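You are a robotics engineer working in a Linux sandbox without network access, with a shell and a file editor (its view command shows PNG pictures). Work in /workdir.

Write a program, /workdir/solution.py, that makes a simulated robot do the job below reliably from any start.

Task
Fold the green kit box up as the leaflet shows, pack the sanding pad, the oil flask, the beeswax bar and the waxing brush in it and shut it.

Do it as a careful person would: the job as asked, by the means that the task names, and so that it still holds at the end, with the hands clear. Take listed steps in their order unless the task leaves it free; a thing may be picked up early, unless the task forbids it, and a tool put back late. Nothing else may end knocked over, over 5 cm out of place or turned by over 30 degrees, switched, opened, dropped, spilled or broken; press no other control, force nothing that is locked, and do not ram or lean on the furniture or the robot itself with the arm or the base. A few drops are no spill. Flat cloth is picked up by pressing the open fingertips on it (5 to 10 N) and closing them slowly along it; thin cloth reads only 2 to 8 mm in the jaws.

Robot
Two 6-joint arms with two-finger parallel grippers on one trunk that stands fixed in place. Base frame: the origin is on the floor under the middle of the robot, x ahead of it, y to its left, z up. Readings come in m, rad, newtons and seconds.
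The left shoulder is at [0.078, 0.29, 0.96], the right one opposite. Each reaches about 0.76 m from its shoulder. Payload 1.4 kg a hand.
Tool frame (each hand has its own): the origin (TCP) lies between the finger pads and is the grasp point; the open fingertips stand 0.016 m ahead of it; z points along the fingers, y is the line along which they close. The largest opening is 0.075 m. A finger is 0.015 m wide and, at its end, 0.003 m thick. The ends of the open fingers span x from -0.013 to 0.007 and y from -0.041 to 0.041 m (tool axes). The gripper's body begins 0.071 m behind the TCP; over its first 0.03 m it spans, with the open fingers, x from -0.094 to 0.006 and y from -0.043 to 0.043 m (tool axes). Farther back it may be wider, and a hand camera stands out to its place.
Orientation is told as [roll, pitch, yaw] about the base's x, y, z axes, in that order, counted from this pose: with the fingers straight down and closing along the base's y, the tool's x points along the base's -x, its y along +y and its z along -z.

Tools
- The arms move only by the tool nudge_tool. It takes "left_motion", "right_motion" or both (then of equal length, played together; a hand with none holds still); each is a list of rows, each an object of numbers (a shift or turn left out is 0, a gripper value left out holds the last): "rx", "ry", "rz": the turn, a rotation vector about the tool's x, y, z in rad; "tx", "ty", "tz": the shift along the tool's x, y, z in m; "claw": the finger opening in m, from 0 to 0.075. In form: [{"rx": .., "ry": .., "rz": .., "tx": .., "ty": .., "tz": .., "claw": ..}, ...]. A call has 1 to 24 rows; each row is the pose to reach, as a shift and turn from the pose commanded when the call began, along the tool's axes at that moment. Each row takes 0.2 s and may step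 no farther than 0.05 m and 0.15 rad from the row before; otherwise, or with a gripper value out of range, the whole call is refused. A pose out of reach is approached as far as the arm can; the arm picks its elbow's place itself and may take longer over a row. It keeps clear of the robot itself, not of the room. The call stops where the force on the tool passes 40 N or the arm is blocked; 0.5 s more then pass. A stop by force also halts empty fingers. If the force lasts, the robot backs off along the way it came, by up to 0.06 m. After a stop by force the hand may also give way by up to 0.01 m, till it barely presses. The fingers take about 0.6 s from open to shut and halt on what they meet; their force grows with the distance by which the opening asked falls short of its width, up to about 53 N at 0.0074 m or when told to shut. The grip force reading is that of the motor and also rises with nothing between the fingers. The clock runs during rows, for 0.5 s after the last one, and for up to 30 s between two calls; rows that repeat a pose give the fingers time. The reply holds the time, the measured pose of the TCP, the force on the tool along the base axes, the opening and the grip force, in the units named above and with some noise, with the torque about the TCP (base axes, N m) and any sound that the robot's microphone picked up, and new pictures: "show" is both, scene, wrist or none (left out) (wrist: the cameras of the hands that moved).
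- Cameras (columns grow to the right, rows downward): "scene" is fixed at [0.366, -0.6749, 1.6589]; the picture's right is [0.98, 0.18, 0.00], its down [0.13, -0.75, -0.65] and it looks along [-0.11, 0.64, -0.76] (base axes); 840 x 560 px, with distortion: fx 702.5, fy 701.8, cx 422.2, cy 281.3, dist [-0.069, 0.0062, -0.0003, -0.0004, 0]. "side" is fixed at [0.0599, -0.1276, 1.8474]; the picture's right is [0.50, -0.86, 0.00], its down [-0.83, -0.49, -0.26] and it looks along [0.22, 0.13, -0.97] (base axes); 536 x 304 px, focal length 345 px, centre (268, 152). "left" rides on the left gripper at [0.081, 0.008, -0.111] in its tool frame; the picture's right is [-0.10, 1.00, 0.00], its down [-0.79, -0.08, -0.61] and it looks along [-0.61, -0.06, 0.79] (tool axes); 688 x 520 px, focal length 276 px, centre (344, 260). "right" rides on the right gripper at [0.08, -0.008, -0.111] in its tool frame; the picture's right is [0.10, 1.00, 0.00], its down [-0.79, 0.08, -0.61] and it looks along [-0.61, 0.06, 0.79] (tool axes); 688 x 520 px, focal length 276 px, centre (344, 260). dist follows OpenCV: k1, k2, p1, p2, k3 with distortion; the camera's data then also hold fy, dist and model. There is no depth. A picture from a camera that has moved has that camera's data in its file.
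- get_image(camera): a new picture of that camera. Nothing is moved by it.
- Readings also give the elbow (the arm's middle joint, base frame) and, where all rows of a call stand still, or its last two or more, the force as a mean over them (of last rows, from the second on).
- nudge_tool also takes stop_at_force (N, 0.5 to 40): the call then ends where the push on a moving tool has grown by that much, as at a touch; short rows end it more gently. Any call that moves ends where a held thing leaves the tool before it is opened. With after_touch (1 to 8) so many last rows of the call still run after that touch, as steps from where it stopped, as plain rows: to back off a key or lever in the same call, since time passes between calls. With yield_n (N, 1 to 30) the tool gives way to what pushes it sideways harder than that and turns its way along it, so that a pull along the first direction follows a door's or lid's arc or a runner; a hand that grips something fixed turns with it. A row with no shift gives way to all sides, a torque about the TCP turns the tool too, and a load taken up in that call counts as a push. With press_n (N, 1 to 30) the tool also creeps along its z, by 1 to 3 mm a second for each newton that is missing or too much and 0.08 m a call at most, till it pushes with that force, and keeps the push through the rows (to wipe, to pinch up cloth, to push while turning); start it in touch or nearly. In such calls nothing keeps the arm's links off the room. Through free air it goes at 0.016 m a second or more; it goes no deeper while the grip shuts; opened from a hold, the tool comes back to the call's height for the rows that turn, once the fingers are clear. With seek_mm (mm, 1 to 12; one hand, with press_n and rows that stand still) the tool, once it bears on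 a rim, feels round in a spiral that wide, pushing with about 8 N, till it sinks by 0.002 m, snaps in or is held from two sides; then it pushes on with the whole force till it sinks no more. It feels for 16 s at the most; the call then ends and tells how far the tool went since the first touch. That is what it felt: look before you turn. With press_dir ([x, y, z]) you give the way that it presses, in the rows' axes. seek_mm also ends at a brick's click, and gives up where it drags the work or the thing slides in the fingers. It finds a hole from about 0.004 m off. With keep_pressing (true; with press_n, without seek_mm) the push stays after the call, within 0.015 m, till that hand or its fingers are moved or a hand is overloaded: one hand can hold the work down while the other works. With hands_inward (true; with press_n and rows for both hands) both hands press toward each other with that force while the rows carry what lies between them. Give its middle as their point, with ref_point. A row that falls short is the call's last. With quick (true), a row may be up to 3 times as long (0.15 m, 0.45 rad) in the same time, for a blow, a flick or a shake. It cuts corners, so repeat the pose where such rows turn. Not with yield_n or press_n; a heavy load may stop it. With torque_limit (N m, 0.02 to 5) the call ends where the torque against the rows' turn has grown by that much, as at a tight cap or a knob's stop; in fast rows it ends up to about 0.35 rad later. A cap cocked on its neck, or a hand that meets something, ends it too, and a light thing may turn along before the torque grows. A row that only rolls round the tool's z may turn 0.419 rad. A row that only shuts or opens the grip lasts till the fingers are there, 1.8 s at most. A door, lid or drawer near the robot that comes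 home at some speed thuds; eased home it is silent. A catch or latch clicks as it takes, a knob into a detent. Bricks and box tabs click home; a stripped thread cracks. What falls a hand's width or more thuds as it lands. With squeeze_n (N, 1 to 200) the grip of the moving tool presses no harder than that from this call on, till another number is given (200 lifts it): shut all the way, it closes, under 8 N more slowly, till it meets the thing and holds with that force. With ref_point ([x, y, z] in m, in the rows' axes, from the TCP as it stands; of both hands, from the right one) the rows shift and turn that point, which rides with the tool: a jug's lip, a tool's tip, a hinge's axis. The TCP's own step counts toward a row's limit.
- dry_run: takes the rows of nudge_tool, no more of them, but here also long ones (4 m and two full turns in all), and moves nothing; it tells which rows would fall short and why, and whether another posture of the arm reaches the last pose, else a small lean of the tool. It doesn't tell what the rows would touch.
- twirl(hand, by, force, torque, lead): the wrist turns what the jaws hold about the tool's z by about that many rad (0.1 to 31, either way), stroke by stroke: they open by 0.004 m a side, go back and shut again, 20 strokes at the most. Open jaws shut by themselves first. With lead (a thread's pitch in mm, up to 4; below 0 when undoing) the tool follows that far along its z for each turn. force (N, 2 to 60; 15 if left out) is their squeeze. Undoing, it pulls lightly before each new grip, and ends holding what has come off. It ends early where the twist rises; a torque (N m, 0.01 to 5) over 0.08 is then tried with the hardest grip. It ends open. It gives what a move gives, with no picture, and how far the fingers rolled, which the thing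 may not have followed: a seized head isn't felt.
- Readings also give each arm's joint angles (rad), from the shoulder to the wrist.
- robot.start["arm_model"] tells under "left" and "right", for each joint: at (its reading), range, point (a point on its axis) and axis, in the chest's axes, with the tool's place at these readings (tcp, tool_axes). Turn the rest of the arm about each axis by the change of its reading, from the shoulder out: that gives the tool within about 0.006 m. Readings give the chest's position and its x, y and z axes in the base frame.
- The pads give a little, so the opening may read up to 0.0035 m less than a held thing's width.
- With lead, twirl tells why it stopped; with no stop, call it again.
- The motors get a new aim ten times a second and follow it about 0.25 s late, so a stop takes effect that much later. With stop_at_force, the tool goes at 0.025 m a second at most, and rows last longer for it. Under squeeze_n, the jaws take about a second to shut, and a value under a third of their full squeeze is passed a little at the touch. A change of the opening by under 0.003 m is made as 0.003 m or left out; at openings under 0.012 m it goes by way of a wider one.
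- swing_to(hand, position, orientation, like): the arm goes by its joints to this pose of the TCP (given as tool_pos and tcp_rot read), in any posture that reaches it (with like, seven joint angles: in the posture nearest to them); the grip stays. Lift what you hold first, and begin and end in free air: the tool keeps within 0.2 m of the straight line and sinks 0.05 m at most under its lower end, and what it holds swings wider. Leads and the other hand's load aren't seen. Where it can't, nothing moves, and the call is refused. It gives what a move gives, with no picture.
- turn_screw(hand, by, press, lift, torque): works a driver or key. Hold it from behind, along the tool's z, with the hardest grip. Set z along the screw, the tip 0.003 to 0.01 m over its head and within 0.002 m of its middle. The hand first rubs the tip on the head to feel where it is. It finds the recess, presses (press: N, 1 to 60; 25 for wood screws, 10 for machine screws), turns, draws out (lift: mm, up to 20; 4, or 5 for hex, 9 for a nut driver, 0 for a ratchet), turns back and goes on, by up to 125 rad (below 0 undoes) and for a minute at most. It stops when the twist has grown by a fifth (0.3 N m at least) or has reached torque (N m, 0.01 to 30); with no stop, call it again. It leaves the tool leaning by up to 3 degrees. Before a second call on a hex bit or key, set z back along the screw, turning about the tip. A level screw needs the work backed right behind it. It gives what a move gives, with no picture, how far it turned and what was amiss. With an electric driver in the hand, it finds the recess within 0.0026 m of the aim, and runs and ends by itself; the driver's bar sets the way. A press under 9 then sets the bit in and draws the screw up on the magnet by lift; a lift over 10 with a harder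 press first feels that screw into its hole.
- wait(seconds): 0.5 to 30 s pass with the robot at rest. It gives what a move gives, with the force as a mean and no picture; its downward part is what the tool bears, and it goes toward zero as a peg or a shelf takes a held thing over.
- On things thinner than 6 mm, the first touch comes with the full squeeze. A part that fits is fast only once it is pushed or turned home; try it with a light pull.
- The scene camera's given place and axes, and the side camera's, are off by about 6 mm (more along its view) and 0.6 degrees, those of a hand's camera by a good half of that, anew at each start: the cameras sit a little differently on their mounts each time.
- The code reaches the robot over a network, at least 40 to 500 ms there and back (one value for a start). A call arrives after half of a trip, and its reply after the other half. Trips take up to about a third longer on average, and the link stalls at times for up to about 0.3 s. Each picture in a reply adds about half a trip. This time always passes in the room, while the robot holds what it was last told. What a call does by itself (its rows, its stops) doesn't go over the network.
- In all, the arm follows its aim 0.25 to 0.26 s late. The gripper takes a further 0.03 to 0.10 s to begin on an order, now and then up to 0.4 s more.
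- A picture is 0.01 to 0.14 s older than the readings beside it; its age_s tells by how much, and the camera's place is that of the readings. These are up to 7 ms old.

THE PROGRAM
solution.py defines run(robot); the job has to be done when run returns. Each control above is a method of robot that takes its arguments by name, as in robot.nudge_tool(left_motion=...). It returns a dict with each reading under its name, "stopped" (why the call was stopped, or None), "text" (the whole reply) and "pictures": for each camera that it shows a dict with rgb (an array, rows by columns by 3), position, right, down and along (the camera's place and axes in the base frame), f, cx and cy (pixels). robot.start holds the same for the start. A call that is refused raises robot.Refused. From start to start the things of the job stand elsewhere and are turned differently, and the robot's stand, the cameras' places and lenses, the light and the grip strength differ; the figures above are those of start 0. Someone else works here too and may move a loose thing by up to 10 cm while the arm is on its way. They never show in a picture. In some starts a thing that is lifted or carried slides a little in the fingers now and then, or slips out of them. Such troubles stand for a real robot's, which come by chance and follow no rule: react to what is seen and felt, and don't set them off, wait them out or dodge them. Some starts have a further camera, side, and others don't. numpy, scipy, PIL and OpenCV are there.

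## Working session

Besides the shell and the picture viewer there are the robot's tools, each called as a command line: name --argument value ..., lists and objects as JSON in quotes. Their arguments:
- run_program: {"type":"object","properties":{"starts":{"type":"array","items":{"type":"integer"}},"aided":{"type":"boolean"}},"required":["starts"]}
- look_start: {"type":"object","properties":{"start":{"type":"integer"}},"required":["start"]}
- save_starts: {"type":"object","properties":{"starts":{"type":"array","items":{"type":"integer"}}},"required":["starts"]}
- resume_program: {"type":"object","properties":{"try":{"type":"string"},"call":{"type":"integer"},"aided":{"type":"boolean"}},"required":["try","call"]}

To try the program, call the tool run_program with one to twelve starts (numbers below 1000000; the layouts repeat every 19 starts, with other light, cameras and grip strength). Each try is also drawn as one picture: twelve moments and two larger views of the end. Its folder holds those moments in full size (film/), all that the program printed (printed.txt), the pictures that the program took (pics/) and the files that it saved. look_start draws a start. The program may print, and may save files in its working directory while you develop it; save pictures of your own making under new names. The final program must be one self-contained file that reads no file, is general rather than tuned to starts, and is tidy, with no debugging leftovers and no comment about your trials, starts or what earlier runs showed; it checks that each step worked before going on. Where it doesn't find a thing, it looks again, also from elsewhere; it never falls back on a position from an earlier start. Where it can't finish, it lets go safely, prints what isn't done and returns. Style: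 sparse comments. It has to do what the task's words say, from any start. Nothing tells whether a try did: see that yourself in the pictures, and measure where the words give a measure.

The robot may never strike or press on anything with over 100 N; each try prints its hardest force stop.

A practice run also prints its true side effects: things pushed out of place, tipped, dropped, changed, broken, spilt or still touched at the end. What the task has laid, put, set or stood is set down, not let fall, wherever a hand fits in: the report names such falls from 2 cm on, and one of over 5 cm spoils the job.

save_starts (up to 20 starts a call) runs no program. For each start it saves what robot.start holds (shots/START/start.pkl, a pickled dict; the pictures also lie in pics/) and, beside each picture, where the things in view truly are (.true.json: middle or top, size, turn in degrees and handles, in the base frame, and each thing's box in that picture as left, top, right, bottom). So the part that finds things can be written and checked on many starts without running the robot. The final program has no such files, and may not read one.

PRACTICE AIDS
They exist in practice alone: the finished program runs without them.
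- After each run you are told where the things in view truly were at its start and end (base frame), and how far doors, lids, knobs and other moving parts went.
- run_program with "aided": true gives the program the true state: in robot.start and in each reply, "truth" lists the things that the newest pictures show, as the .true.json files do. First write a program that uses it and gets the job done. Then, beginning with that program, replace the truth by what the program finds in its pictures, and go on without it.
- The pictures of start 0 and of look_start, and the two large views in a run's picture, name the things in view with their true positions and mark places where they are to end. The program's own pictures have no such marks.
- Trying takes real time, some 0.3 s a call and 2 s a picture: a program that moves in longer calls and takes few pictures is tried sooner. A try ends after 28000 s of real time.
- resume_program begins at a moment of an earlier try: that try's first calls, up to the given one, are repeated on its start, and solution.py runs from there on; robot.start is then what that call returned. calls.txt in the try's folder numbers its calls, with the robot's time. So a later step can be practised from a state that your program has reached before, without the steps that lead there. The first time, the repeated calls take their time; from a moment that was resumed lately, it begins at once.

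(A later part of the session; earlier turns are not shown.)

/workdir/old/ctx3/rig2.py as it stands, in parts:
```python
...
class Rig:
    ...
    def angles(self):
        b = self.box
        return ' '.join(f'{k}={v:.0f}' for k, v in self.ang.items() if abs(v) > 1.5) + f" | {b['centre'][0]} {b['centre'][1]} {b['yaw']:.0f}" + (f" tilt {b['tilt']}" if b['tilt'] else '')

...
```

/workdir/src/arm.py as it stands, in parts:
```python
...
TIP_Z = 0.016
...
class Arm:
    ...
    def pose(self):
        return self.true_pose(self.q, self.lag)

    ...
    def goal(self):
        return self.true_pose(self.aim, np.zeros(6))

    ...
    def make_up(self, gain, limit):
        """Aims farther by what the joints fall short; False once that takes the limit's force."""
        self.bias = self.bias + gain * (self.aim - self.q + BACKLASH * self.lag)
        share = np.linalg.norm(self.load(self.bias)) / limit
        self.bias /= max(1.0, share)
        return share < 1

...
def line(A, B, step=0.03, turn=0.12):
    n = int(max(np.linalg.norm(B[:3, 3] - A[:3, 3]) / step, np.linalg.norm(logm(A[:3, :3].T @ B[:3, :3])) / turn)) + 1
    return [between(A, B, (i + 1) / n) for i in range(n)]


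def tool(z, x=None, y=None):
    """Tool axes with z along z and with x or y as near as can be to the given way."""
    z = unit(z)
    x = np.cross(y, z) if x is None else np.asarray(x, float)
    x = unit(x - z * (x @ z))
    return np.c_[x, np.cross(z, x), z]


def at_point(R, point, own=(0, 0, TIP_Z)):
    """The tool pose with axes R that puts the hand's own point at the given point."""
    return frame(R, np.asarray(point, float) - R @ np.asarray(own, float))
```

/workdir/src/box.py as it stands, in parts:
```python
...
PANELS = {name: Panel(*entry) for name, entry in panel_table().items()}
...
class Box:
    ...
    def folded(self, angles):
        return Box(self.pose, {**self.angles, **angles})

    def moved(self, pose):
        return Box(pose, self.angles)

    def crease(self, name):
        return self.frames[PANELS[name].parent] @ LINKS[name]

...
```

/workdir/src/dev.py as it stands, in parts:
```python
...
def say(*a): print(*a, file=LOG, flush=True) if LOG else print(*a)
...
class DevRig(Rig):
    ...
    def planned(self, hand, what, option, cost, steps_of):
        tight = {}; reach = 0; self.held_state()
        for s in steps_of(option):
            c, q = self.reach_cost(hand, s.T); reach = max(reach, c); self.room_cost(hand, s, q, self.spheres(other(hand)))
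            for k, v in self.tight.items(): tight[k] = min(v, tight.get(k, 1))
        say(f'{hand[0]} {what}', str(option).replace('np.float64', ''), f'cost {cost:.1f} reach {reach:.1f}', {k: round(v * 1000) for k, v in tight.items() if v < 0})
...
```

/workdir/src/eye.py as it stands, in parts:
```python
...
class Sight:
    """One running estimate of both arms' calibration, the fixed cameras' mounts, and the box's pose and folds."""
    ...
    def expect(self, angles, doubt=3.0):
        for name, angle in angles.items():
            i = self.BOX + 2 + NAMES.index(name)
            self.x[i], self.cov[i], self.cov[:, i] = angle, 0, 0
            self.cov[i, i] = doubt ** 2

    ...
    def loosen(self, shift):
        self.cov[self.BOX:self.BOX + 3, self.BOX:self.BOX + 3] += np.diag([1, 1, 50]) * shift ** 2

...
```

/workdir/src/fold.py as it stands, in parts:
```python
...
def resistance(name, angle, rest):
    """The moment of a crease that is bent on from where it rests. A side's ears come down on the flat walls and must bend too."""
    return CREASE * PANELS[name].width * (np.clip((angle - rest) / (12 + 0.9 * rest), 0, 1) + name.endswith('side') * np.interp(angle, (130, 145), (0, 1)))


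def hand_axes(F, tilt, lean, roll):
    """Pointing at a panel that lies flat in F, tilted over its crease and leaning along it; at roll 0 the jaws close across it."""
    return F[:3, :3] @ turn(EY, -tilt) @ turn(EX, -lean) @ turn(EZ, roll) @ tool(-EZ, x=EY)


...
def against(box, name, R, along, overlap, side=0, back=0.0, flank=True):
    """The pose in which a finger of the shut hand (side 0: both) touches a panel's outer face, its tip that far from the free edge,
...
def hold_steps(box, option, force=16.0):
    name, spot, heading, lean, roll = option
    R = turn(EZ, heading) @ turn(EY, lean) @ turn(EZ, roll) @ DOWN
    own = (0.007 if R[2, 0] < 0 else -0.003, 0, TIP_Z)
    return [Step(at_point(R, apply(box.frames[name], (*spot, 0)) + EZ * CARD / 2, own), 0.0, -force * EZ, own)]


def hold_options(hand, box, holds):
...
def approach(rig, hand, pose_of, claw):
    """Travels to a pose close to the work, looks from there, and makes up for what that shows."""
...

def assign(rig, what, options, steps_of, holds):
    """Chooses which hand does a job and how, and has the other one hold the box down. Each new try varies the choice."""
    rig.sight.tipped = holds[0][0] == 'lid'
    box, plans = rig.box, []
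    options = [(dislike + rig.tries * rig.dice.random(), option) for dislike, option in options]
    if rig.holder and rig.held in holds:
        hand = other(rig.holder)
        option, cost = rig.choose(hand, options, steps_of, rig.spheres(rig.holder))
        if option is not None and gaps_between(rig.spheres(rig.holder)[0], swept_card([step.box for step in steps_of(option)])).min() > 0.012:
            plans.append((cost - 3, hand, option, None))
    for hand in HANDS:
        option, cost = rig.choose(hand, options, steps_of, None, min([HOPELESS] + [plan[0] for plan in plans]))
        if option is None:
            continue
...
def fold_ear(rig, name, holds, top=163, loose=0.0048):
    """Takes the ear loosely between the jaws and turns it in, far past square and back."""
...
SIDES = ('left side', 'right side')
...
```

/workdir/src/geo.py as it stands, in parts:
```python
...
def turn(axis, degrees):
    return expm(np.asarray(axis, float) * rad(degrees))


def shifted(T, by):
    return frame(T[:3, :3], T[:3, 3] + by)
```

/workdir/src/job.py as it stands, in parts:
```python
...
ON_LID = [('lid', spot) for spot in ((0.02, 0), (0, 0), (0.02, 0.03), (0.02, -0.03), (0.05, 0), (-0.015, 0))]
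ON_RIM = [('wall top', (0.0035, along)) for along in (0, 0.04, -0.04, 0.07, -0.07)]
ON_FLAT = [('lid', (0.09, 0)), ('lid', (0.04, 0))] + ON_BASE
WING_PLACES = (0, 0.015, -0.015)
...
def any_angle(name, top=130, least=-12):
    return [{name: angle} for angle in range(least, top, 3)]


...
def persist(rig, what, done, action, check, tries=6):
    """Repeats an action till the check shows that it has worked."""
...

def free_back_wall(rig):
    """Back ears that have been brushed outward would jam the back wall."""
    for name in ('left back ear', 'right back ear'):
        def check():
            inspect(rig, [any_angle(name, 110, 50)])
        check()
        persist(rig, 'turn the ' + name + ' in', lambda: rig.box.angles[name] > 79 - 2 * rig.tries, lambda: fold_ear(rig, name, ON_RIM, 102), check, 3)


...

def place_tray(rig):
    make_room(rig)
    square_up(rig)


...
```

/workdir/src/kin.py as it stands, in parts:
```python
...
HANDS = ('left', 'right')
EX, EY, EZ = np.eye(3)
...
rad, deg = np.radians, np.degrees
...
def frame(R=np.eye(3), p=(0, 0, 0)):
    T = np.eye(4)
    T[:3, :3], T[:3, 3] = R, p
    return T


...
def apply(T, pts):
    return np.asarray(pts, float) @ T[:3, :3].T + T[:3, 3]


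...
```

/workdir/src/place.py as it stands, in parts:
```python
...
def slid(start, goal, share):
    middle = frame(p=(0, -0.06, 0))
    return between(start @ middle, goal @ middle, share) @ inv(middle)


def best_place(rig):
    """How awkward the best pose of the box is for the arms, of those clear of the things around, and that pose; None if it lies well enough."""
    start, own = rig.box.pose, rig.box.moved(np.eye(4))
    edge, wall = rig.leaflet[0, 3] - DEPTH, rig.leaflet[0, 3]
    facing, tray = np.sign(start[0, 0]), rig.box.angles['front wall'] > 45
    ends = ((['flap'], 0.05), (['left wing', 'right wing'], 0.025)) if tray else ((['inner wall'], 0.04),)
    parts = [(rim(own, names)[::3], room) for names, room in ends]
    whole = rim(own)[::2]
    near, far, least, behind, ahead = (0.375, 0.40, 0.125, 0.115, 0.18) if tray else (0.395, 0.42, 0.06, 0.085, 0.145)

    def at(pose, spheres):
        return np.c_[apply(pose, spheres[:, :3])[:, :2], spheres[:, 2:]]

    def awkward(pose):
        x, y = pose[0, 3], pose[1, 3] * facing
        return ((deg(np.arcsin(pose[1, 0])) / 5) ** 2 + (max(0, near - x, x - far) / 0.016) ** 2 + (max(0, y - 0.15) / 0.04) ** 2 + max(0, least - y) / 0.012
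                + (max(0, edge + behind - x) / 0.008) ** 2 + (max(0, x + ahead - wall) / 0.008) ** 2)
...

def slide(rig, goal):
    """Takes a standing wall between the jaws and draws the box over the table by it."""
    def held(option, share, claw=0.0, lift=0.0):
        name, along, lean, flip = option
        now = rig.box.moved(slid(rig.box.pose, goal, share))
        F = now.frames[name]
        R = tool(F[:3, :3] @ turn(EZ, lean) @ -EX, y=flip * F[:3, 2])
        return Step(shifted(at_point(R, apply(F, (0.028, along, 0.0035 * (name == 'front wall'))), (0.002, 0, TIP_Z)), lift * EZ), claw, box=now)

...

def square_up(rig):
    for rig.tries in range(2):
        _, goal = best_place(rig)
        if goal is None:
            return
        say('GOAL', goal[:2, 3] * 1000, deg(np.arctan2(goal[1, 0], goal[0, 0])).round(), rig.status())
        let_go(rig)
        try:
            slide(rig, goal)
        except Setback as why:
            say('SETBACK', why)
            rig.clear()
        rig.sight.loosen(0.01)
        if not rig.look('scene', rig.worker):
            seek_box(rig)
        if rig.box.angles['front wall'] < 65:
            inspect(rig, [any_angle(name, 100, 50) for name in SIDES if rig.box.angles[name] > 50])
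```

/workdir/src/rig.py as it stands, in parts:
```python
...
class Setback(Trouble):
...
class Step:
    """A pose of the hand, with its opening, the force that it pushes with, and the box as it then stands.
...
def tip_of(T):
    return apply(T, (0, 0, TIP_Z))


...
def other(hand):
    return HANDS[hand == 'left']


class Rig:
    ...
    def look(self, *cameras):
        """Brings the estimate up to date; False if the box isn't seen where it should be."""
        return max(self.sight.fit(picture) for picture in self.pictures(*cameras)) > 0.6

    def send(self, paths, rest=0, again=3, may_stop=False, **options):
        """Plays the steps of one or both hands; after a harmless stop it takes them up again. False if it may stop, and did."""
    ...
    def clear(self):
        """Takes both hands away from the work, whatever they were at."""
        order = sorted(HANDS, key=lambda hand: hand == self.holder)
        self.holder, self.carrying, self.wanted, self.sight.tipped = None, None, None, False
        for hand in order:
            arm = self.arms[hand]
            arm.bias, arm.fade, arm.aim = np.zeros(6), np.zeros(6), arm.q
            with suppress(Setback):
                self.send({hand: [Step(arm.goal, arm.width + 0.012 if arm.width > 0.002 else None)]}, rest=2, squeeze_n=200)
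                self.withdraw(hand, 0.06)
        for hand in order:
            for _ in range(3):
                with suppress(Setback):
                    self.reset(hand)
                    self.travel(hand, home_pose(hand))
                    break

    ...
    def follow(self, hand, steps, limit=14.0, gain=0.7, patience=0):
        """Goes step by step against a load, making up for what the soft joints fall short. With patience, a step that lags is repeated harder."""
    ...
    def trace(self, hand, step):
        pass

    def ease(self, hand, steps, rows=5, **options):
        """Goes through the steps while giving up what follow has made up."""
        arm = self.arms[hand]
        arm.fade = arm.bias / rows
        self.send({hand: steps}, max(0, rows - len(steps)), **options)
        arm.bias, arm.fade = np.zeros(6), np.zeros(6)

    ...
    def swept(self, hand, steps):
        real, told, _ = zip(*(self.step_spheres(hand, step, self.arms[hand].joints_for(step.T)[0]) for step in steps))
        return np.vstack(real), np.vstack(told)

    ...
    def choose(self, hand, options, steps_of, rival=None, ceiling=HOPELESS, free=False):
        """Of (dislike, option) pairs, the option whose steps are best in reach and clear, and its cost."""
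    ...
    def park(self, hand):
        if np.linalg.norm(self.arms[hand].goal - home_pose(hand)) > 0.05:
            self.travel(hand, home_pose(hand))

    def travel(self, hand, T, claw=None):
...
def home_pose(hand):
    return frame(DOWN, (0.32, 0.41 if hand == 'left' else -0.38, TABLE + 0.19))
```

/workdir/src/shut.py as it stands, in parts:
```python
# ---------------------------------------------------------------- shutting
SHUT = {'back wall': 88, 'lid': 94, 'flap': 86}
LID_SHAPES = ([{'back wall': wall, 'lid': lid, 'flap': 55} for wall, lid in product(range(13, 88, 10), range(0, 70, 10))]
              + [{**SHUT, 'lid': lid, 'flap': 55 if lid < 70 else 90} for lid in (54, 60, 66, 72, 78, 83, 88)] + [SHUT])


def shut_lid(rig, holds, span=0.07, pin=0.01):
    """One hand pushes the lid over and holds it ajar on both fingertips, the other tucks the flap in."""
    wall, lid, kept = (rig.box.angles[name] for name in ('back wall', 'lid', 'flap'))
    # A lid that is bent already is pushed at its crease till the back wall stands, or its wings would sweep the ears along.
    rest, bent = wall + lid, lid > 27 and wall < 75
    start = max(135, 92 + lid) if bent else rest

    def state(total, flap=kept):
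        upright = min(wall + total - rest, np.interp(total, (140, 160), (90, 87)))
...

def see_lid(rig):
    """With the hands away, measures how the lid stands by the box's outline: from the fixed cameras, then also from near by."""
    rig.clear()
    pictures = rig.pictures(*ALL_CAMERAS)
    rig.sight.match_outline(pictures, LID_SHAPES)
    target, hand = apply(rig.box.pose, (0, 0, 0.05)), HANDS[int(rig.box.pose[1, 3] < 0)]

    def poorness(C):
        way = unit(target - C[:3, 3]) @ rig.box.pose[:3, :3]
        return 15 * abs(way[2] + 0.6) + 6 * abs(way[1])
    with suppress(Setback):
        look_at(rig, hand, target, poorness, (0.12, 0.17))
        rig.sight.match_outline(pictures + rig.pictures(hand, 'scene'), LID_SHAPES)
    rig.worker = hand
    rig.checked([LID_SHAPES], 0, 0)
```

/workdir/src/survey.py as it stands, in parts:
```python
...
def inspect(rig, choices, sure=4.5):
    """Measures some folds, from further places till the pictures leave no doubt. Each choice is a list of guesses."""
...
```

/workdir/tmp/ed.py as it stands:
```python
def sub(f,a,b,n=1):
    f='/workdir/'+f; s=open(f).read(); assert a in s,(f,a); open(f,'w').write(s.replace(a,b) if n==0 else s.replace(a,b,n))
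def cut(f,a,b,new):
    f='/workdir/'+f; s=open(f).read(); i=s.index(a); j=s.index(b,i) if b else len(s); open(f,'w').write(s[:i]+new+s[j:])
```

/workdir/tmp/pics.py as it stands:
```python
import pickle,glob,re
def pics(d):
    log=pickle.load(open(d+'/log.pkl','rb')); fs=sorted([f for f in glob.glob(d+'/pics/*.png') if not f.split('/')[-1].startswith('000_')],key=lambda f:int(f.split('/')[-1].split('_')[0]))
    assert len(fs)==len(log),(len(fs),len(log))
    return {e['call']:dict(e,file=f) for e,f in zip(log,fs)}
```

```bash
cd /workdir && mkdir -p old/ctx15 && cp src/*.py old/ctx15/ && cat > tmp/e1.py <<'EOF'
import sys; sys.path.insert(0,'tmp'); from ed import *
# wall grip shared by slide and shut
cut('place','def slide(rig, goal):','def square_up(rig):','''def on_wall(box, option, claw=0.0, back=0.0, down=0.0):
    """The jaws round a standing wall, from above."""
    name, along, lean, flip = option
    F = box.frames[name]
    R = tool(F[:3, :3] @ turn(EZ, lean) @ -EX, y=flip * F[:3, 2])
    return Step(at_point(R, apply(F, (0.028, along, 0.0035 * (name == 'front wall'))), (0.002, 0, TIP_Z + back)), claw, -down * EZ, box=box)


def take_wall(rig, hand, option):
    approach(rig, hand, lambda: on_wall(rig.box, option, back=0.047).T, 0.032)
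    rig.follow(hand, [on_wall(rig.box, option, 0.032, back) for back in (0.017, 0)], limit=2)
    rig.send({hand: [on_wall(rig.box, option, claw) for claw in (0.022, 0.014, 0.007, 0)]}, rest=1, squeeze_n=200)


def leave_wall(rig, hand, box, option):
    rig.ease(hand, [on_wall(box, option, 0.032, back) for back in (0, 0, 0, 0.012, 0.03, 0.06)], rows=6)


def slide(rig, goal):
    """Takes a standing wall between the jaws and draws the box over the table by it."""
    def at(share):
        return rig.box.moved(slid(rig.box.pose, goal, share))

    walls = [name for name in ('front wall', *SIDES) if rig.box.angles[name] > 65]
    options = [((along / 0.04) ** 2 + (lean / 22) ** 2, (name, along, lean, flip))
               for name, along, lean, flip in product(walls, (0, 0.035, -0.035), (0, 15, -15, 28, -28), (1, -1))]
    hand, option = assign(rig, 'shift the box', options, lambda o: [on_wall(at(share), o, 0.032, back) for share in (0, 1) for back in (0, 0.03)])
    take_wall(rig, hand, option)
    count = len(line(on_wall(at(0), option).T, on_wall(at(1), option).T, 0.008, 0.03))
    rig.send({hand: [on_wall(at(share), option, back=0.004) for share in np.linspace(0, 1, count + 1)]})
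    rig.follow(hand, [on_wall(at(1), option)], limit=2)
    rig.trace(hand, on_wall(at(1), option))
    leave_wall(rig, hand, at(1), option)
    rig.sight.x[Sight.BOX:Sight.BOX + 3] = goal[0, 3], goal[1, 3], np.arctan2(goal[1, 0], goal[0, 0])


''')
sub('place',"(0.375, 0.40, 0.125, 0.115, 0.18) if tray","(0.375, 0.40, 0.125, 0.115 if rig.items else 0.097, 0.18) if tray")
cut('fold','def assign(rig, what, options, steps_of, holds):','    if rig.holder and rig.held in holds:','''def alone(rig, what, options, steps_of):
    """Chooses which hand does a job and how, and parks the other one."""
    plans = {hand: rig.choose(hand, options, steps_of, rig.swept(other(hand), [Step(home_pose(other(hand)))])) for hand in HANDS}
    hand = rig.worker = min(HANDS, key=lambda hand: plans[hand][1])
    if plans[hand][0] is None:
        raise Setback(f'no way to {what}')
    rig.planned(hand, what, plans[hand][0], plans[hand][1], steps_of)
    rig.park(other(hand))
    return hand, plans[hand][0]


def assign(rig, what, options, steps_of, holds=()):
    """Chooses which hand does a job and how, and has the other one hold the box down at one of these places. Each new try varies the choice."""
    options = [(dislike + rig.tries * rig.dice.random(), option) for dislike, option in options]
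    if not holds:
        return alone(rig, what, options, steps_of)
    rig.sight.tipped = holds[0][0] == 'lid'
    box, plans = rig.box, []
''')
cut('shut','def shut_lid(rig, holds','def see_lid(rig):','''def shut_lid(rig, span=0.07, ajar=150):
    """One hand pushes the lid over and holds it ajar, its second finger behind the back wall. The other holds the tray, then tucks the flap in."""
    wall, lid, kept = (rig.box.angles[name] for name in ('back wall', 'lid', 'flap'))
    rest = wall + lid

    def state(box, total, flap=kept):
        upright = min(89, wall + (total - rest) * np.interp(lid, (0, 40), (0.88, 0.7)))
        return box.folded({'back wall': upright, 'lid': total - upright, 'flap': flap})

    def push(option, box, total, back=0.0, tucking=None):
        along, tilt, lean, roll, least = option
        now = state(box, total)
        H, bent = now.crease('lid'), now.angles['lid']
        slant = np.clip(193 - total, least, np.interp(total, (60, 110), (tilt, 45)))
        R = hand_axes(now.crease('back wall'), -slant, lean, roll)
        side = np.sign(-R[:, 1] @ now.crease('back wall')[:3, 0])
        abreast = (span * np.sin(rad(now.angles['back wall'] + slant)) - 0.001) / np.sin(rad(max(30, bent)))
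        reach = np.interp(total, (45, 95, 135, 148), (0.118, span - 0.013, span - 0.013, min(abreast, span - 0.004)))
        T, (out, _) = against(now, 'lid', R, along, PANELS['lid'].length - reach, side, back, flank=total < 65)
        claw = np.interp(total, (60, 100), (0, span))
        moment, forward = resistance('lid', bent, lid), np.interp(total, (135, 148), (0, 2))
        if tucking:
            moment -= tucking.push @ np.cross(tip_of(tucking.T) - H[:3, 3], H[:3, 1])
            forward -= tucking.push @ box.pose[:3, 1]
        raising = resistance('back wall', now.angles['back wall'], wall) / (out + PANELS['back wall'].length * np.cos(rad(bent)))
        turning = max(0.0, moment / out, raising * (total < 135)) * (back <= 0)
        point = (0.002, side * claw / 2 * (turning - forward) / (turning + forward + 1e-9), TIP_Z)
        return Step(T @ frame(p=(0, -side * claw / 2, 0)), claw, turning * now.frames['lid'][:3, 2] + forward * box.pose[:3, 1], point, now)

    def tuck(option, total, flap, back=0.0):
        along, tilt, lean, roll = option
        now = state(rig.box, total, flap)
        overlap = np.interp(total, (162, 170), (0.014, 0.027))
        T, (out, _) = against(now, 'flap', hand_axes(now.crease('front wall'), -tilt, lean, roll), along, overlap, back=back, flank=False)
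        return Step(T, 0.0, now.frames['flap'][:3, 2] * resistance('flap', flap, kept) / max(0.03, out), box=now)

    def lower(first, last):
        marks = [first] + [mark for mark in (55, 80, 100, 118, 133, 143) if first + 6 < mark < last - 3] + [last]
        for a, b in zip(marks, marks[1:]) if last > first else ():
            rig.send({hand: [push(option, rig.box, total) for total in np.linspace(a, b, int((b - a) / 5) + 2)[1:]]})
            rig.trace(hand, push(option, rig.box, b))
            rig.arms[hand].make_up(0.5, 3)
            rig.sight.expect({name: state(rig.box, b).angles[name] for name in ('back wall', 'lid')}, 4)

    def steps_of(option):
        return [push(option, rig.box, rest, 0.012)] + [push(option, rig.box, total) for total in (45, 65, 90, 120, 150, 170) if total > rest]

    options = [((along / 0.03) ** 2 + ((tilt - 50) / 15) ** 2 + (lean / 25) ** 2 + (least - 23) / 8, (along, tilt, lean, roll, least))
               for along, tilt, lean, roll, least in product((0, 0.025, -0.025), (50, 40, 62), (0, 15, -15, 30, -30), (0, 180), (23, 31))]
    hand, option = assign(rig, 'shut the lid', options, steps_of)
    helper, ajar, way = other(hand), max(ajar, rest), rig.box.pose[:3, 1]
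    options = [((along / 0.025) ** 2 + ((tilt - 35) / 20) ** 2 + (lean / 30) ** 2 + (roll % 90 != 0) * 0.3 + rig.tries * rig.dice.random(), (along, tilt, lean, roll))
               for along, tilt, lean, roll in product((0, 0.02, -0.02), (45, 35, 25, 15, 5), (0, 15, -15, 30, -30, 42, -42), range(0, 360, 45))]
    poke, cost = rig.choose(helper, options, lambda o: [tuck(o, ajar, kept, 0.012), tuck(o, 165, TUCKED)], rig.swept(hand, steps_of(option)[-2:]), 400)
    if poke is None:
        raise Setback('no way to tuck the flap in')
    say(f'{helper[0]} tuck', poke, f'cost {cost:.1f}')

    hold = rest < 125 and hold_tray(rig, helper, state(rig.box, 133), rig.swept(hand, steps_of(option)[:-2]))
    approach(rig, hand, lambda: steps_of(option)[0].T, steps_of(option)[0].claw)
    if hold:
        lower(rest, 133)
        rig.holder = None
        leave_wall(rig, helper, *hold)
    rig.travel(helper, shifted(tuck(poke, ajar, kept, 0.012).T, 0.04 * way), 0.0)
    lower(133 if hold else rest - 1, ajar)
    held = rig.box
    rig.sight.loosen(0.006)
    rig.look('scene', helper)
    seen = rig.box.angles['back wall'] + rig.box.angles['lid']
    rig.follow(helper, [tuck(poke, seen, kept, back) for back in (0.012, 0.004, 0.0)], limit=3)
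    stages = [(seen, flap) for flap in np.linspace(kept, TUCKED - 8, 4)[1:]] + [(total, TUCKED) for total in (max(seen, 152), 155, 158, 161, 164, 167, 170) if total >= seen]
    for total, flap in stages:
        tucking = tuck(poke, total, flap)
        pushing_on = push(option, held, total + ajar - seen, tucking=tucking)
        for _ in range(3 if total < 160 else 1):
            rig.send({helper: [tucking], hand: [pushing_on]})
            rig.trace(helper, tucking)
            rig.trace(hand, pushing_on)
            behind = (tip_of(rig.arms[helper].pose) - tip_of(tucking.T)) @ way
            rig.arms[hand].make_up(0.4, 4)
            if total > 163 or not rig.arms[helper].make_up(0.7, 9) or behind < 0.002 or flap < TUCKED:
                break
    last = push(option, held, total + ajar - seen)
    rig.ease(helper, [Step(shifted(tucking.T, d * (way + 0.5 * EZ)), None, part * tucking.push) for d, part in ((0, 0.5), (0.002, 0), (0.015, 0), (0.03, 0), (0.05, 0))], along={hand: [last]})
    rig.trace(hand, last)
    rig.ease(hand, [Step(shifted(last.T, d * (EZ - way))) for d in (0, 0.005, 0.012, 0.025, 0.045)])
    rig.sight.expect({**SHUT, 'lid': 82}, 4)


def hold_tray(rig, hand, box, rival):
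    """Grips a side wall near the front, clear of the lid as it will stand, and bears down on it."""
    options = [(((0.02 - along) / 0.02) ** 2 + ((30 - lean) / 15) ** 2 + rig.tries * rig.dice.random(), (name, along * sign, -lean * sign, flip))
               for (name, sign), along, lean, flip in product(zip(SIDES, (1, -1)), (0.02, 0.032), (15, 30, 40), (1, -1))]
    option, cost = rig.choose(hand, options, lambda o: [on_wall(box, o, 0.032, back) for back in (0, 0.05)] + [on_wall(box, o, down=8)], rival, 400)
    if option is None:
        raise Setback('no way to hold the tray')
    say(f'{hand[0]} hold', option, f'cost {cost:.1f}')
    take_wall(rig, hand, option)
    rig.holder, rig.holding = hand, on_wall(rig.box, option, down=8)
    rig.send({hand: [on_wall(rig.box, option, down=4), rig.holding]})
    return rig.box, option


def press_lid(rig):
    """Presses a lid home that stands ajar with its flap inside."""
    rest = rig.box.angles['lid']

    def pressing(option, angle, down=0.0, lift=0.0):
        now = rig.box.folded({'lid': angle})
        step = hold_steps(now, option, down)[0]
        return Step(shifted(step.T, lift * EZ), 0.0, step.push, step.point, now)

    options = [pair for hand in HANDS for pair in hold_options(hand, rig.box, [('lid', (out, along)) for out in (0.11, 0.085) for along in (0, 0.03, -0.03)])]
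    hand, option = assign(rig, 'press the lid', options, lambda o: [pressing(o, rest, 0, 0.015), pressing(o, 94, 12)])
    rig.travel(hand, pressing(option, rest, 0, 0.025).T, 0.0)
    rig.send({hand: [pressing(option, angle, 4) for angle in np.linspace(rest, 94, 5)] + [pressing(option, 94, down) for down in (8, 12 + 2 * rig.tries)]}, rest=1)
    rig.trace(hand, pressing(option, 94))
    rig.ease(hand, [pressing(option, 94, down) for down in (8, 4)] + [pressing(option, 94, 0, lift) for lift in (0, 0.02, 0.05)])


''')
sub('shut',"SHUT = {'back wall': 88, 'lid': 94, 'flap': 86}\n","SHUT = {'back wall': 88, 'lid': 94, 'flap': 86}\nTUCKED = 107  # the flap's angle at which it clears the front wall\n")
sub('rig','''    def ease(self, hand, steps, rows=5, **options):
        """Goes through the steps while giving up what follow has made up."""
        arm = self.arms[hand]
        arm.fade = arm.bias / rows
        self.send({hand: steps}, max''','''    def ease(self, hand, steps, rows=5, along=(), **options):
        """Goes through the steps while giving up what follow has made up. The other hand's steps may go along."""
        arm = self.arms[hand]
        arm.fade = arm.bias / rows
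        self.send({hand: steps, **dict(along)}, max''')
sub('rig',"arm.width + 0.012 if arm.width > 0.002 else None","arm.width + 0.012 if arm.width > 0.0008 else None")
sub('job',"ON_RIM = [('wall top', (0.0035, along)) for along in (0, 0.04, -0.04, 0.07, -0.07)]\n","")
cut('job','def free_back_wall(rig):','def place_tray(rig):','''def free_back_wall(rig, least):
    """Back ears that have been brushed outward would jam the back wall."""
    for name in ('left back ear', 'right back ear'):
        def check():
            inspect(rig, [any_angle(name, 110, 50)])
        check()
        with suppress(Trouble):
            persist(rig, 'turn the ' + name + ' in', lambda: rig.box.angles[name] > (79 if rig.tries else least), lambda: fold_ear(rig, name, (), 102), check, 3)


def shut_box(rig):
    def action():
        tries = rig.tries
        if total(rig, ('back wall', 'lid')) > 158 and tries % 4:
            return press_lid(rig)
        square_up(rig)
        if rig.box.angles['back wall'] < 35:
            free_back_wall(rig, 90 if tries else 83)
        rig.tries = tries
        shut_lid(rig)
    rig.items = {}
    persist(rig, 'shut the lid', lambda: total(rig, ('back wall', 'lid')) > 178, action, lambda: see_lid(rig), 9)


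''')
EOF
cat tmp/ed.py; python3 tmp/e1.py; grep -n "def loosen" -A12 src/eye.py; grep -n "def expect" -A22 src/eye.py; cat src/survey.py
```

```text
def sub(f,a,b,n=1):
    f='/workdir/'+f; s=open(f).read(); assert a in s,(f,a); open(f,'w').write(s.replace(a,b) if n==0 else s.replace(a,b,n))
def cut(f,a,b,new):
    f='/workdir/'+f; s=open(f).read(); i=s.index(a); j=s.index(b,i) if b else len(s); open(f,'w').write(s[:i]+new+s[j:])
223:    def loosen(self, shift):
224-        self.cov[self.BOX:self.BOX + 3, self.BOX:self.BOX + 3] += np.diag([1, 1, 50]) * shift ** 2
225-
226-    def drift(self, hand):
227-        """A new posture brings errors of its own."""
228-        i = self.PARTS[hand].start + np.arange(10, 16)
229-        self.cov[i, i] += np.repeat([0.0006, 0.0005], 3) ** 2
230-
231-    def camera(self, name, x=None):
232-        x = (self.x if x is None else x)[self.PARTS[name]]
233-        if name not in HANDS:
234-            return self.mounts[name] @ twist(x)
235-        arm = self.arms[name]
213:    def expect(self, angles, doubt=3.0):
214-        for name, angle in angles.items():
215-            i = self.BOX + 2 + NAMES.index(name)
216-            self.x[i], self.cov[i], self.cov[:, i] = angle, 0, 0
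217-            self.cov[i, i] = doubt ** 2
218-
219-    def doubt(self, names, by):
220-        i = [self.BOX + 2 + NAMES.index(name) for name in names]
221-        self.cov[i, i] += by ** 2
222-
223-    def loosen(self, shift):
224-        self.cov[self.BOX:self.BOX + 3, self.BOX:self.BOX + 3] += np.diag([1, 1, 50]) * shift ** 2
225-
226-    def drift(self, hand):
227-        """A new posture brings errors of its own."""
228-        i = self.PARTS[hand].start + np.arange(10, 16)
229-        self.cov[i, i] += np.repeat([0.0006, 0.0005], 3) ** 2
230-
231-    def camera(self, name, x=None):
232-        x = (self.x if x is None else x)[self.PARTS[name]]
233-        if name not in HANDS:
234-            return self.mounts[name] @ twist(x)
235-        arm = self.arms[name]


# ---------------------------------------------------------------- getting to know the place
ALL_CAMERAS = ('scene', 'side') + HANDS
DEPTH = 0.375  # of the table, in front of the leaflet


def find_box(rig, pictures):
    sight = rig.sight
    sight.locate([(picture, sight.camera(picture.camera)) for picture in pictures])
    return max([sight.fit(picture) for picture in sorted(pictures, key=lambda picture: picture.camera in HANDS)])


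def seek_box(rig):
    rig.clear()
    for spot in ((0.4, 0.15), (0.4, 0), (0.45, 0.25)):
        if find_box(rig, rig.pictures(*ALL_CAMERAS)) > 0.6:
            return
        look_at(rig, 'left', (*spot, TABLE))
    raise Trouble('the box is not to be seen')


def find_leaflet(rig, pictures):
    """The pose of the leaflet, from the line along which table turns into paper; just behind the blank if that isn't seen."""
    cell, length = 0.004, 105
    near = rig.box.pose[0, 3] + 0.05
    grid = np.stack(np.meshgrid(np.arange(0, 0.3, cell), np.arange(-0.45, 0.45, cell), [0], indexing='ij'), -1)[:, :, 0]
    best = (0.08, frame(turn(EY, 33), (rim(rig.box)[:, 0].max() + 0.02, rig.box.pose[1, 3], TABLE)))
    for yaw in range(-12, 13):
        F = frame(turn(EZ, yaw), (near, rig.box.pose[1, 3], TABLE))
        votes, weights = 0, 0.2
        for picture in pictures:
            uv = picture.project(rig.sight.camera(picture.camera), apply(F, grid.reshape(-1, 3))).reshape(*grid.shape[:2], 2)
            red, green, blue = (sample(picture.rgb[..., i], uv) + 5 for i in range(3))
            pale, clear = blue / np.maximum(red, green), sample(picture.clear, uv)
            weight = clear[4:] * clear[:-4] * (1 if picture.camera == 'scene' else 0.3)
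            votes += weight * np.clip(np.minimum(np.log(blue[4:] / blue[:-4]), 2 * (pale[4:] - pale[:-4])), -0.1, 0.3)
            weights += weight
        score = cv2.blur(votes / weights, (length, 3), borderType=cv2.BORDER_CONSTANT) * (1 - grid[2:-2, :, 0])
        i, j = np.unravel_index(score.argmax(), score.shape)
        if score[i, j] > best[0]:
            best = score[i, j], frame(turn(EZ, yaw) @ turn(EY, 33), apply(F, grid[i + 2, j]))
    return best[1]


def viewing(hand, target, option, aside=-0.01):
    swing, lean, roll, distance = option
    way = BASES[hand] - target
    R = turn(EZ, deg(np.arctan2(way[1], way[0])) + swing) @ turn(EY, lean) @ turn(EZ, 180 - swing + roll) @ DOWN
    return at_point(R, target, (aside, 0, distance))


def look_at(rig, hand, target, poorness=lambda C: 0.0, distances=(0.08, 0.12, 0.17)):
    """Brings the hand's camera over the target, where its view is the least poor."""
    arm, options = rig.arms[hand], []
    for option in product((0, 35, -35), (0, 17, 34, 50), (0, 40, -40, 80, -80), distances):
        T = viewing(hand, np.array(target), option, 0.02)
        if rig.reach_cost(hand, T)[0] < 3:
            effort = 4 * np.linalg.norm(T[:3, 3] - arm.pose[:3, 3]) + 0.4 * np.linalg.norm(logm(T[:3, :3].T @ arm.pose[:3, :3]))
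            options.append((effort + poorness(T @ arm.camera_mount()) + rig.tries * rig.dice.random(), T))
    T, _ = rig.choose(hand, options, lambda T: [Step(T, OPEN)], rig.spheres(other(hand)), free=True)
    if T is not None:
        rig.travel(hand, T, OPEN)


def look_at_folds(rig, hand, names, before):
    """Goes to where the edges in the picture tell most about these folds, away from the places that it has looked from."""
    box, lens, rival = rig.box, rig.sight.lenses[hand], rig.spheres(other(hand))[0]
    moved = [name for name in NAMES if set(names) & set(lineage(name))]

    def poorness(C):
        pts, _, across, owner = visible_edges(lens, C, box, moved)
        rays = (pts - C[:3, 3])[:, None] * np.linspace(0.2, 1, 9)[:, None] + C[:3, 3]
        free = gaps_between(np.c_[rays.reshape(-1, 3), np.full(rays.size // 3, 0.015)], rival).reshape(-1, 9).min(1) > 0
        shifts = edge_slopes(lens, C, box, pts, across, owner, False)[free][:, [8 + NAMES.index(name) for name in names]]
        telling = np.minimum(1, (2 * shifts) ** 2).sum(0).min()
        return 30 / (2 + telling) + sum(6 * np.exp(-(np.linalg.norm(C[:3, 3] - place) / 0.08) ** 2) for place in before)
    look_at(rig, hand, np.mean([apply(box.frames[name], PANELS[name].outline.mean(0)) for name in names], 0), poorness, (0.07, 0.11))


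def inspect(rig, choices, sure=4.5):
    """Measures some folds, from further places till the pictures leave no doubt. Each choice is a list of guesses."""
    names, seen, before, hand = [name for guesses in choices for name in guesses[0]], [], [], rig.worker
    for left in (3, 2, 1, 0):
        rig.sight.loosen(0.002)
        pictures = rig.sight.aligned(rig.pictures(hand, *([] if seen else ['scene'])), names)
        seen += pictures
        margin = min([rig.sight.decide(seen, guesses) for guesses in choices]) if seen else 0
        if margin > sure or not left:
            break
        before.append(rig.sight.camera(hand)[:3, 3])
        if left == 2 and not seen:
            seek_box(rig)
        if left == 1 and not rig.holder:
            hand = other(hand)
        look_at_folds(rig, hand, names, before)
    for picture in pictures:
        rig.sight.fit(picture)
    rig.checked(choices, margin, len(before))


def see_items(rig, hand, names, slant=1.45):
    """Notes and gives the poses of those items that the hand's camera shows well from where it is."""
    picture, found = rig.pictures(hand)[0], {}
    rig.sight.fit(picture)
    eye = rig.sight.camera(hand)[:3, 3]
    for name, (fit, pose) in spot_items(rig.sight, picture, names).items():
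        packed = name in rig.items and name != rig.wanted and is_packed(rig, name)
        if fit > (0.55 if packed else 0.38) and np.linalg.norm(eye - pose[:3, 3]) < min(0.42, slant * (eye[2] - TABLE)):
            found[name] = pose @ ITEMS[name].reversed if packed and pose[:3, 0] @ rig.items[name][:3, 0] < 0 else pose
    rig.items.update(found)
    rig.spotted(found, hand)
    return found


def look_down_at(rig, hand, spot):
    if hand != rig.worker:
        rig.park(rig.worker)
    rig.worker = hand
    look_at(rig, hand, spot, lambda C: 20 * (1 + unit(spot - C[:3, 3])[2]) + 20 * abs(C[2, 3] - TABLE - 0.26))


def find_items(rig, names):
    """Looks for the items from near by: where they last were, where the fixed cameras show them, then all over the table."""
    missing = list(names)

    def spots():
        yield from (rig.items[name][:3, 3] for name in list(missing) if name in missing and name in rig.items)
        yield np.array([0.42, -0.2, TABLE])
        for hand in HANDS:
            rig.travel(hand, home_pose(hand))
        for picture in rig.pictures('scene', 'side'):
            yield from (pose[:3, 3] for name, (_, pose) in spot_items(rig.sight, picture, list(missing)).items() if name in missing)
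        yield rig.box.pose[:3, 3]
        yield from (np.array([x, y, TABLE]) for y, x in product((-0.25, -0.05, 0.15, -0.42, 0.35), (0.62, 0.3, 0.46)))

    if rig.items and missing:
        for name in see_items(rig, rig.worker, missing):
            missing.remove(name)
    for spot in spots() if missing else ():
        look_down_at(rig, HANDS[int(spot[1] < 0.05)], spot)
        for name in see_items(rig, rig.worker, missing, 1.45 + 0.6 * (spot[0] > 0.6)):
            missing.remove(name)
        if not missing:
            return
    if missing:
        raise Trouble('could not find the ' + ', the '.join(missing))


def calibrate(rig, hand):
    """The hand looks at the blank in several postures, which shows how far its readings are off."""
    s = 1 if hand == 'left' else -1
    for spot, wish in (((0, -0.03), (0, 0, 0)), ((0, -0.08), (-50 * s, 35, -70 * s)), ((0, -0.03), (0, 35, 0)), ((0, 0), (55 * s, 35, 80 * s)), ((0, -0.03), (0, 12, 95 * s))):
        target = apply(rig.box.pose, (*spot, 0))
        options = [(((np.array(change) / (25, 10, 25, 0.03)) ** 2).sum(), np.r_[wish, 0.11] + change)
                   for change in product((0, 25, -25), (0, 10, 20), (0, 25, -25), (0, 0.04))]
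        option, _ = rig.choose(hand, options, lambda o: [Step(viewing(hand, target, o), OPEN)], rig.spheres(other(hand)), 12, True)
        if option is not None:
            rig.travel(hand, viewing(hand, target, option), OPEN)
            rig.look(hand)Traceback (most recent call last):
  File "/workdir/tmp/e1.py", line 3, in <module>
    cut('place','def slide(rig, goal):','def square_up(rig):','''def on_wall(box, option, claw=0.0, back=0.0, down=0.0):
    ~~~^^^^^^^^^^^^^^^^^^^^^^^^^^^^^^^^^^^^^^^^^^^^^^^^^^^^^^^^^^^^^^^^^^^^^^^^^^^^^^^^^^^^^^^^^^^^^^^^^^^^^^^^^^^^^^^^^
        """The jaws round a standing wall, from above."""
        ^^^^^^^^^^^^^^^^^^^^^^^^^^^^^^^^^^^^^^^^^^^^^^^^^
    ...<33 lines>...
    
    
    ''')
    ^^^^
  File "/workdir/tmp/ed.py", line 4, in cut
    f='/workdir/'+f; s=open(f).read(); i=s.index(a); j=s.index(b,i) if b else len(s); open(f,'w').write(s[:i]+new+s[j:])
                       ~~~~^^^
FileNotFoundError: [Errno 2] No such file or directory: '/workdir/place'
```

```bash
cd /workdir && sed -i "s#f='/workdir/'+f;#f='/workdir/'+(f if '.' in f else f'src/{f}.py');#" tmp/ed.py && python3 tmp/e1.py && cat src/items.py && grep -n "def first_hit" -A16 src/eye.py && grep -n "def lineage" -A4 src/*.py
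```

```text
# ---------------------------------------------------------------- the things to pack
def block(x0, x1, half, z0, z1):
    return np.array(list(product((x0, x1), (-half, half), (z0, z1)))) / 1000


class Item:
    """Its frame lies under its middle, x along it. Its looks are coloured blocks, drawn one over the other; the last one is sought first."""

    def __init__(self, size, looks, middle=0.0):
        self.length, self.width, self.height = np.array(size) / 1000
        self.high = np.array([self.length / 2, self.width / 2, self.height])
        self.low = self.high * [-1, -1, 0]
        self.looks, self.middle = looks, middle
        self.reversed = frame(turn(EZ, 180), 2 * middle * EX)


ITEMS = {'sanding pad': Item((66, 40, 18), [('blue', block(-33, 33, 20, 0, 18))]),
         'oil flask': Item((71, 36, 19), [('black', block(23, 35, 6, 5, 14)), ('brown', block(-34.5, 20, 16.5, 5, 15)), ('white', block(-27.5, 12, 11, 19, 19))], -0.006),
         'beeswax bar': Item((60, 34, 18), [('yellow', block(-30, 30, 17, 0, 18))]),
         'waxing brush': Item((68, 28, 19), [('red', block(-34, 34, 14, 9, 19))])}


def ramp(x, a, b):
    return np.clip((x - a) / (b - a), 0, 1)


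def colours(picture):
    """How well each pixel matches each colour, judged against the table's wood."""
    red, green, blue = np.log(picture.rgb + 8).transpose(2, 0, 1)
    u, v, light = red - green - 0.14, blue - green + 0.12, green - 5.07
    wood = (np.hypot(u, v) < 0.12) & (light > -0.5)
    if wood.sum() > 2000:
        u, v, light = (x - np.median(x[wood]) for x in (u, v, light))
    yellow, glossy = (ramp(-v, *limits) * ramp(np.abs(u - 0.05), 0.32, 0.22) for limits in ((0.22, 0.42), (0.09, 0.17)))
    return {'blue': ramp(v, 0.26, 0.42) * ramp(-u, 0.18, 0.3),
            'yellow': glossy * cv2.dilate(cv2.blur(yellow, (3, 3)), np.ones((45, 45))),
            'red': ramp(u, 0.24, 0.44),
            'brown': ramp(u, 0.04, 0.16) * ramp(-light, 0.15, 0.45),
            'white': ramp(v - u, 0.06, 0.18) * ramp(light, -0.2, 0.05) * ramp(np.hypot(u + 0.14, v - 0.13), 0.28, 0.18),
            'black': ramp(-light, 0.4, 0.8) * ramp(u, -0.45, -0.3) * ramp(v - u, 0.05, 0.2)}


def ground(box, eye, ray):
    """The frame, where the ray meets it, of what a thing seen along the ray lies on."""
    for name in ('lid', 'back wall', 'base'):
        F = box.frames[name] @ frame(p=EZ * CARD / 2)
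        point = eye + ray * ((F[:3, 3] - eye) @ F[:3, 2] + 0.012) / (ray @ F[:3, 2]) - 0.012 * F[:3, 2]
        if F[2, 2] > 0.7 and within(PANELS[name].outline, apply(inv(F), point)):
            return frame(F[:3, :3], point)
    return frame(p=eye + ray * (TABLE + 0.012 - eye[2]) / ray[2] - 0.012 * EZ)


class Match:
    """Lays an item's looks onto the part of a picture round the frame F, leaving out what the box's panels screen."""

    def __init__(self, picture, C, box, item, F, shades):
        self.picture, self.C, self.item, clear = picture, C, item, picture.clear.copy()
        for name, P in box.frames.items():
            outline = apply(P, PANELS[name].outline)
            if np.prod(apply(inv(P), [C[:3, 3], apply(F, 0.012 * EZ)])[:, 2]) < 0 and apply(inv(C), outline)[:, 2].min() > 0.01:
                cv2.fillConvexPoly(clear, np.int32(picture.project(C, outline)), 0)
        around = picture.project(C, apply(F, block(-65, 65, 65, 0, 20)))
        self.corner, end = np.clip([around.min(0), around.max(0)], 0, clear.shape[::-1]).astype(int)
        part = np.s_[self.corner[1]:end[1], self.corner[0]:end[0]]
        self.clear, self.chief = clear[part], shades[item.looks[-1][0]][part]
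        self.gains = [0 * self.clear] + [(2 * shades[colour][part] - 0.8) * self.clear for colour, _ in item.looks]

    def outlines(self, F):
        return [cv2.convexHull(np.int32(8 * (self.picture.project(self.C, apply(F, corners)) - self.corner))) for _, corners in self.item.looks]

    def drawn(self, F):
        mask = np.zeros(self.clear.shape, np.uint8)
        for i, outline in enumerate(self.outlines(F)):
            cv2.fillConvexPoly(mask, outline, i + 1, shift=3)
        return mask

    def score(self, F):
        return np.choose(self.drawn(F), self.gains).sum()

    def refined(self, F):
        for scale in (4, 4, 4, 2, 2, 1, 1, 0.5):
            F = max((F @ frame(turn(EZ, 2 * yaw), (x / 1000, y / 1000, 0)) for x, y, yaw in scale * np.vstack([np.zeros(3), np.eye(3), -np.eye(3)])), key=self.score)
        return F

    def fit(self, F):
        """How well the item fits there, from 0 to 1."""
        mask = self.drawn(F) > 0
        area = max(mask.sum(), sum(cv2.contourArea(outline) for outline in self.outlines(F)[:2]) / 64, 1)
        near, far = (cv2.dilate(np.uint8(mask), np.ones(2 * [int(np.sqrt(area) * by) + 3])) for by in (0.15, 0.5))
        return (self.score(F) / 1.2 - 2 * self.chief[far > near].sum()) / area


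def spot_items(sight, picture, names):
    """For each of these items, the best match in the picture: its fit and its pose."""
    C, shades, found = sight.camera(picture.camera), colours(picture), {}
    for name in names:
        item = ITEMS[name]
        colour, corners = item.looks[-1]
        _, _, stats, centres = cv2.connectedComponentsWithStats(np.uint8(cv2.blur(shades[colour], (3, 3)) * picture.clear > 0.45))
        for size, uv in zip(stats[1:, 4], centres[1:]):
            ray = unit(picture.on_plane(C, uv, TABLE)[0] - C[:3, 3])
            if size < 20 or ray[2] > -0.3:
                continue
            F = ground(sight.box, C[:3, 3], ray)
            expected = cv2.contourArea(cv2.convexHull(np.float32(picture.project(C, apply(F, corners)))))
            if 0.3 < size / expected < 2.5 and 0.14 < F[0, 3] < 0.95 and abs(F[1, 3]) < 0.65:
                match = Match(picture, C, sight.box, item, F, shades)
                pose = match.refined(max((F @ frame(turn(EZ, yaw)) @ frame(p=-item.middle * EX) for yaw in range(0, 360, 20)), key=match.score))
                pose = max(pose, match.refined(pose @ item.reversed), key=match.score)
                if match.fit(pose) > found.get(name, (0.33,))[0]:
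                    found[name] = match.fit(pose), pose
    return found
91:def first_hit(box, eye, pts, owner):
92-    """How far along the rays to the points (1: at the point) they meet a panel other than their own."""
93-    hit = np.full(len(pts), np.inf)
94-    for index, F in enumerate(box.frames.values()):
95-        start, rays = (eye - F[:3, 3]) @ F[:3, :3], (pts - eye) @ F[:3, :3]
96-        t = (np.sign(start[2]) * CARD / 3 - start[2]) / (rays[:, 2] + 1e-12)
97-        inside = ((start[:2] + t[:, None] * rays[:, :2]) @ HULLS[index][:, :2].T + HULLS[index][:, 2]).max(1) < 0
98-        hit = np.where(inside & (t > 0) & (owner != index), np.minimum(hit, t), hit)
99-    return hit
100-
101-
102-def visible_edges(picture, C, box, panels=None):
103-    """Where green card should end in the picture: the points, their pixels, the outward directions there, and their panels."""
104-    pick = np.isin(EDGE_PANEL, [NAMES.index(name) for name in panels or NAMES])
105-    owner, eye = EDGE_PANEL[pick], C[:3, 3]
106-    F = np.array(list(box.frames.values()))[owner]
107-    pts = np.einsum('nij,nj->ni', F[:, :3, :3], EDGE_AT[pick]) + F[:, :3, 3]
src/eye.py:81:def lineage(name):
src/eye.py-82-    return [] if name is None else lineage(PANELS[name].parent) + [name]
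src/eye.py-83-
src/eye.py-84-
src/eye.py-85-EDGE_AT, EDGE_OUT, EDGE_PANEL = cut_edges()
```

```bash
cd /workdir && grep -n "flask\|SETBACK\|TROUBLE" runs/046_start43/log.txt | tail -12 | cut -c1-170; ls runs/046_start43/pics | tail -44 | tr '\n' ' '; cat tmp/show.py
```

```text
12:  29 see r flask [-1. -0.] 1 bar [-3.  0.] 4
275:SETBACK stopped in row 3 (right hand): the arm was blocked (hand on something outside); the commanded pose is now the measured one
300:SETBACK a pose is out of reach
461:  587 see r flask [-1. -1.] 1 bar [-2.  2.] -0
517:r carry oil flask (0, -22, 0) [ 40. -31.] (0, 13) cost 4.1
518:  658 see r flask [-1. -0.] 1
521:  661 see r flask [-1. -0.] 1
529:SETBACK stopped in row 10 (right hand): the held thing left the tool; the commanded pose is now the measured one
550:TROUBLE could not find the oil flask
704_right.json 704_right.png 715_right.json 715_right.png 717_right.json 717_right.png 719_right.json 719_right.png 723_scene.json 723_scene.png 724_side.json 724_side.png 726_left.json 726_left.png 729_right.json 729_right.png 731_right.json 731_right.png 733_right.json 733_right.png 735_right.json 735_right.png 737_right.json 737_right.png 739_right.json 739_right.png 742_left.json 742_left.png 744_left.json 744_left.png 746_left.json 746_left.png 749_right.json 749_right.png 752_right.json 752_right.png 754_right.json 754_right.png 757_left.json 757_left.png 759_left.json 759_left.png 761_left.json 761_left.png import sys,cv2,numpy as np
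sys.path.insert(0,'/workdir/tmp')
from pics import pics
# show.py RUN cols scale call call ...
P=pics('/workdir/runs/'+sys.argv[1]); cols=int(sys.argv[2]); sc=float(sys.argv[3]); ims=[]
for c in sys.argv[4:]:
    c,*crop=c.split(':')
    im=cv2.imread(P[int(c)]['file'] if c.isdigit() else __import__('glob').glob(f'/workdir/runs/{sys.argv[1]}/film/{c[1:]}_*')[0])
    if crop: x0,y0,x1,y1=map(int,crop[0].split(',')); im=im[y0:y1,x0:x1]
    im=cv2.resize(im,(int(688*sc),int(520*sc)),interpolation=cv2.INTER_AREA if im.shape[1]>688*sc else cv2.INTER_CUBIC)
    im=(255*(im/255.)**0.8).astype('u1'); cv2.putText(im,c,(3,14),0,0.5,(0,255,255),1); ims.append(im)
while len(ims)%cols: ims.append(np.zeros_like(ims[0]))
cv2.imwrite('/workdir/tmp/a.png',np.vstack([np.hstack(ims[k:k+cols]) for k in range(0,len(ims),cols)]))
```

```bash
cd /workdir && python3 tmp/show.py 046_start43 3 0.66 715 717 719 726 739 754
```

```text
Traceback (most recent call last):
  File "/workdir/tmp/show.py", line 8, in <module>
    im=cv2.imread(P[int(c)]['file'] if c.isdigit() else __import__('glob').glob(f'/workdir/runs/{sys.argv[1]}/film/{c[1:]}_*')[0])
                  ~^^^^^^^^
KeyError: 715
```

View /workdir/tmp/a.png

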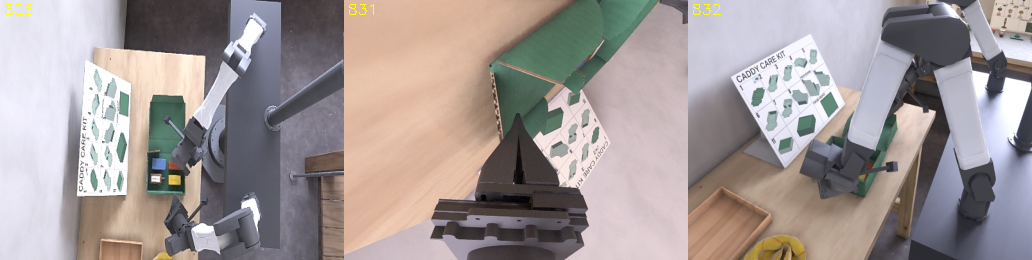

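```bash
cd /workdir && python3 -c "
import cv2,numpy as np
ims=[cv2.resize(cv2.imread(f'runs/046_start43/pics/{n}.png'),(454,343),interpolation=cv2.INTER_AREA) for n in '704_right 715_right 717_right 719_right 726_left 754_right'.split()]
cv2.imwrite('tmp/a.png',np.vstack([np.hstack(ims[:3]),np.hstack(ims[3:])]))"; cat tmp/pics.py
```

```text
import pickle,glob,re
def pics(d):
    log=pickle.load(open(d+'/log.pkl','rb')); fs=sorted([f for f in glob.glob(d+'/pics/*.png') if not f.split('/')[-1].startswith('000_')],key=lambda f:int(f.split('/')[-1].split('_')[0]))
    assert len(fs)==len(log),(len(fs),len(log))
    return {e['call']:dict(e,file=f) for e,f in zip(log,fs)}
```

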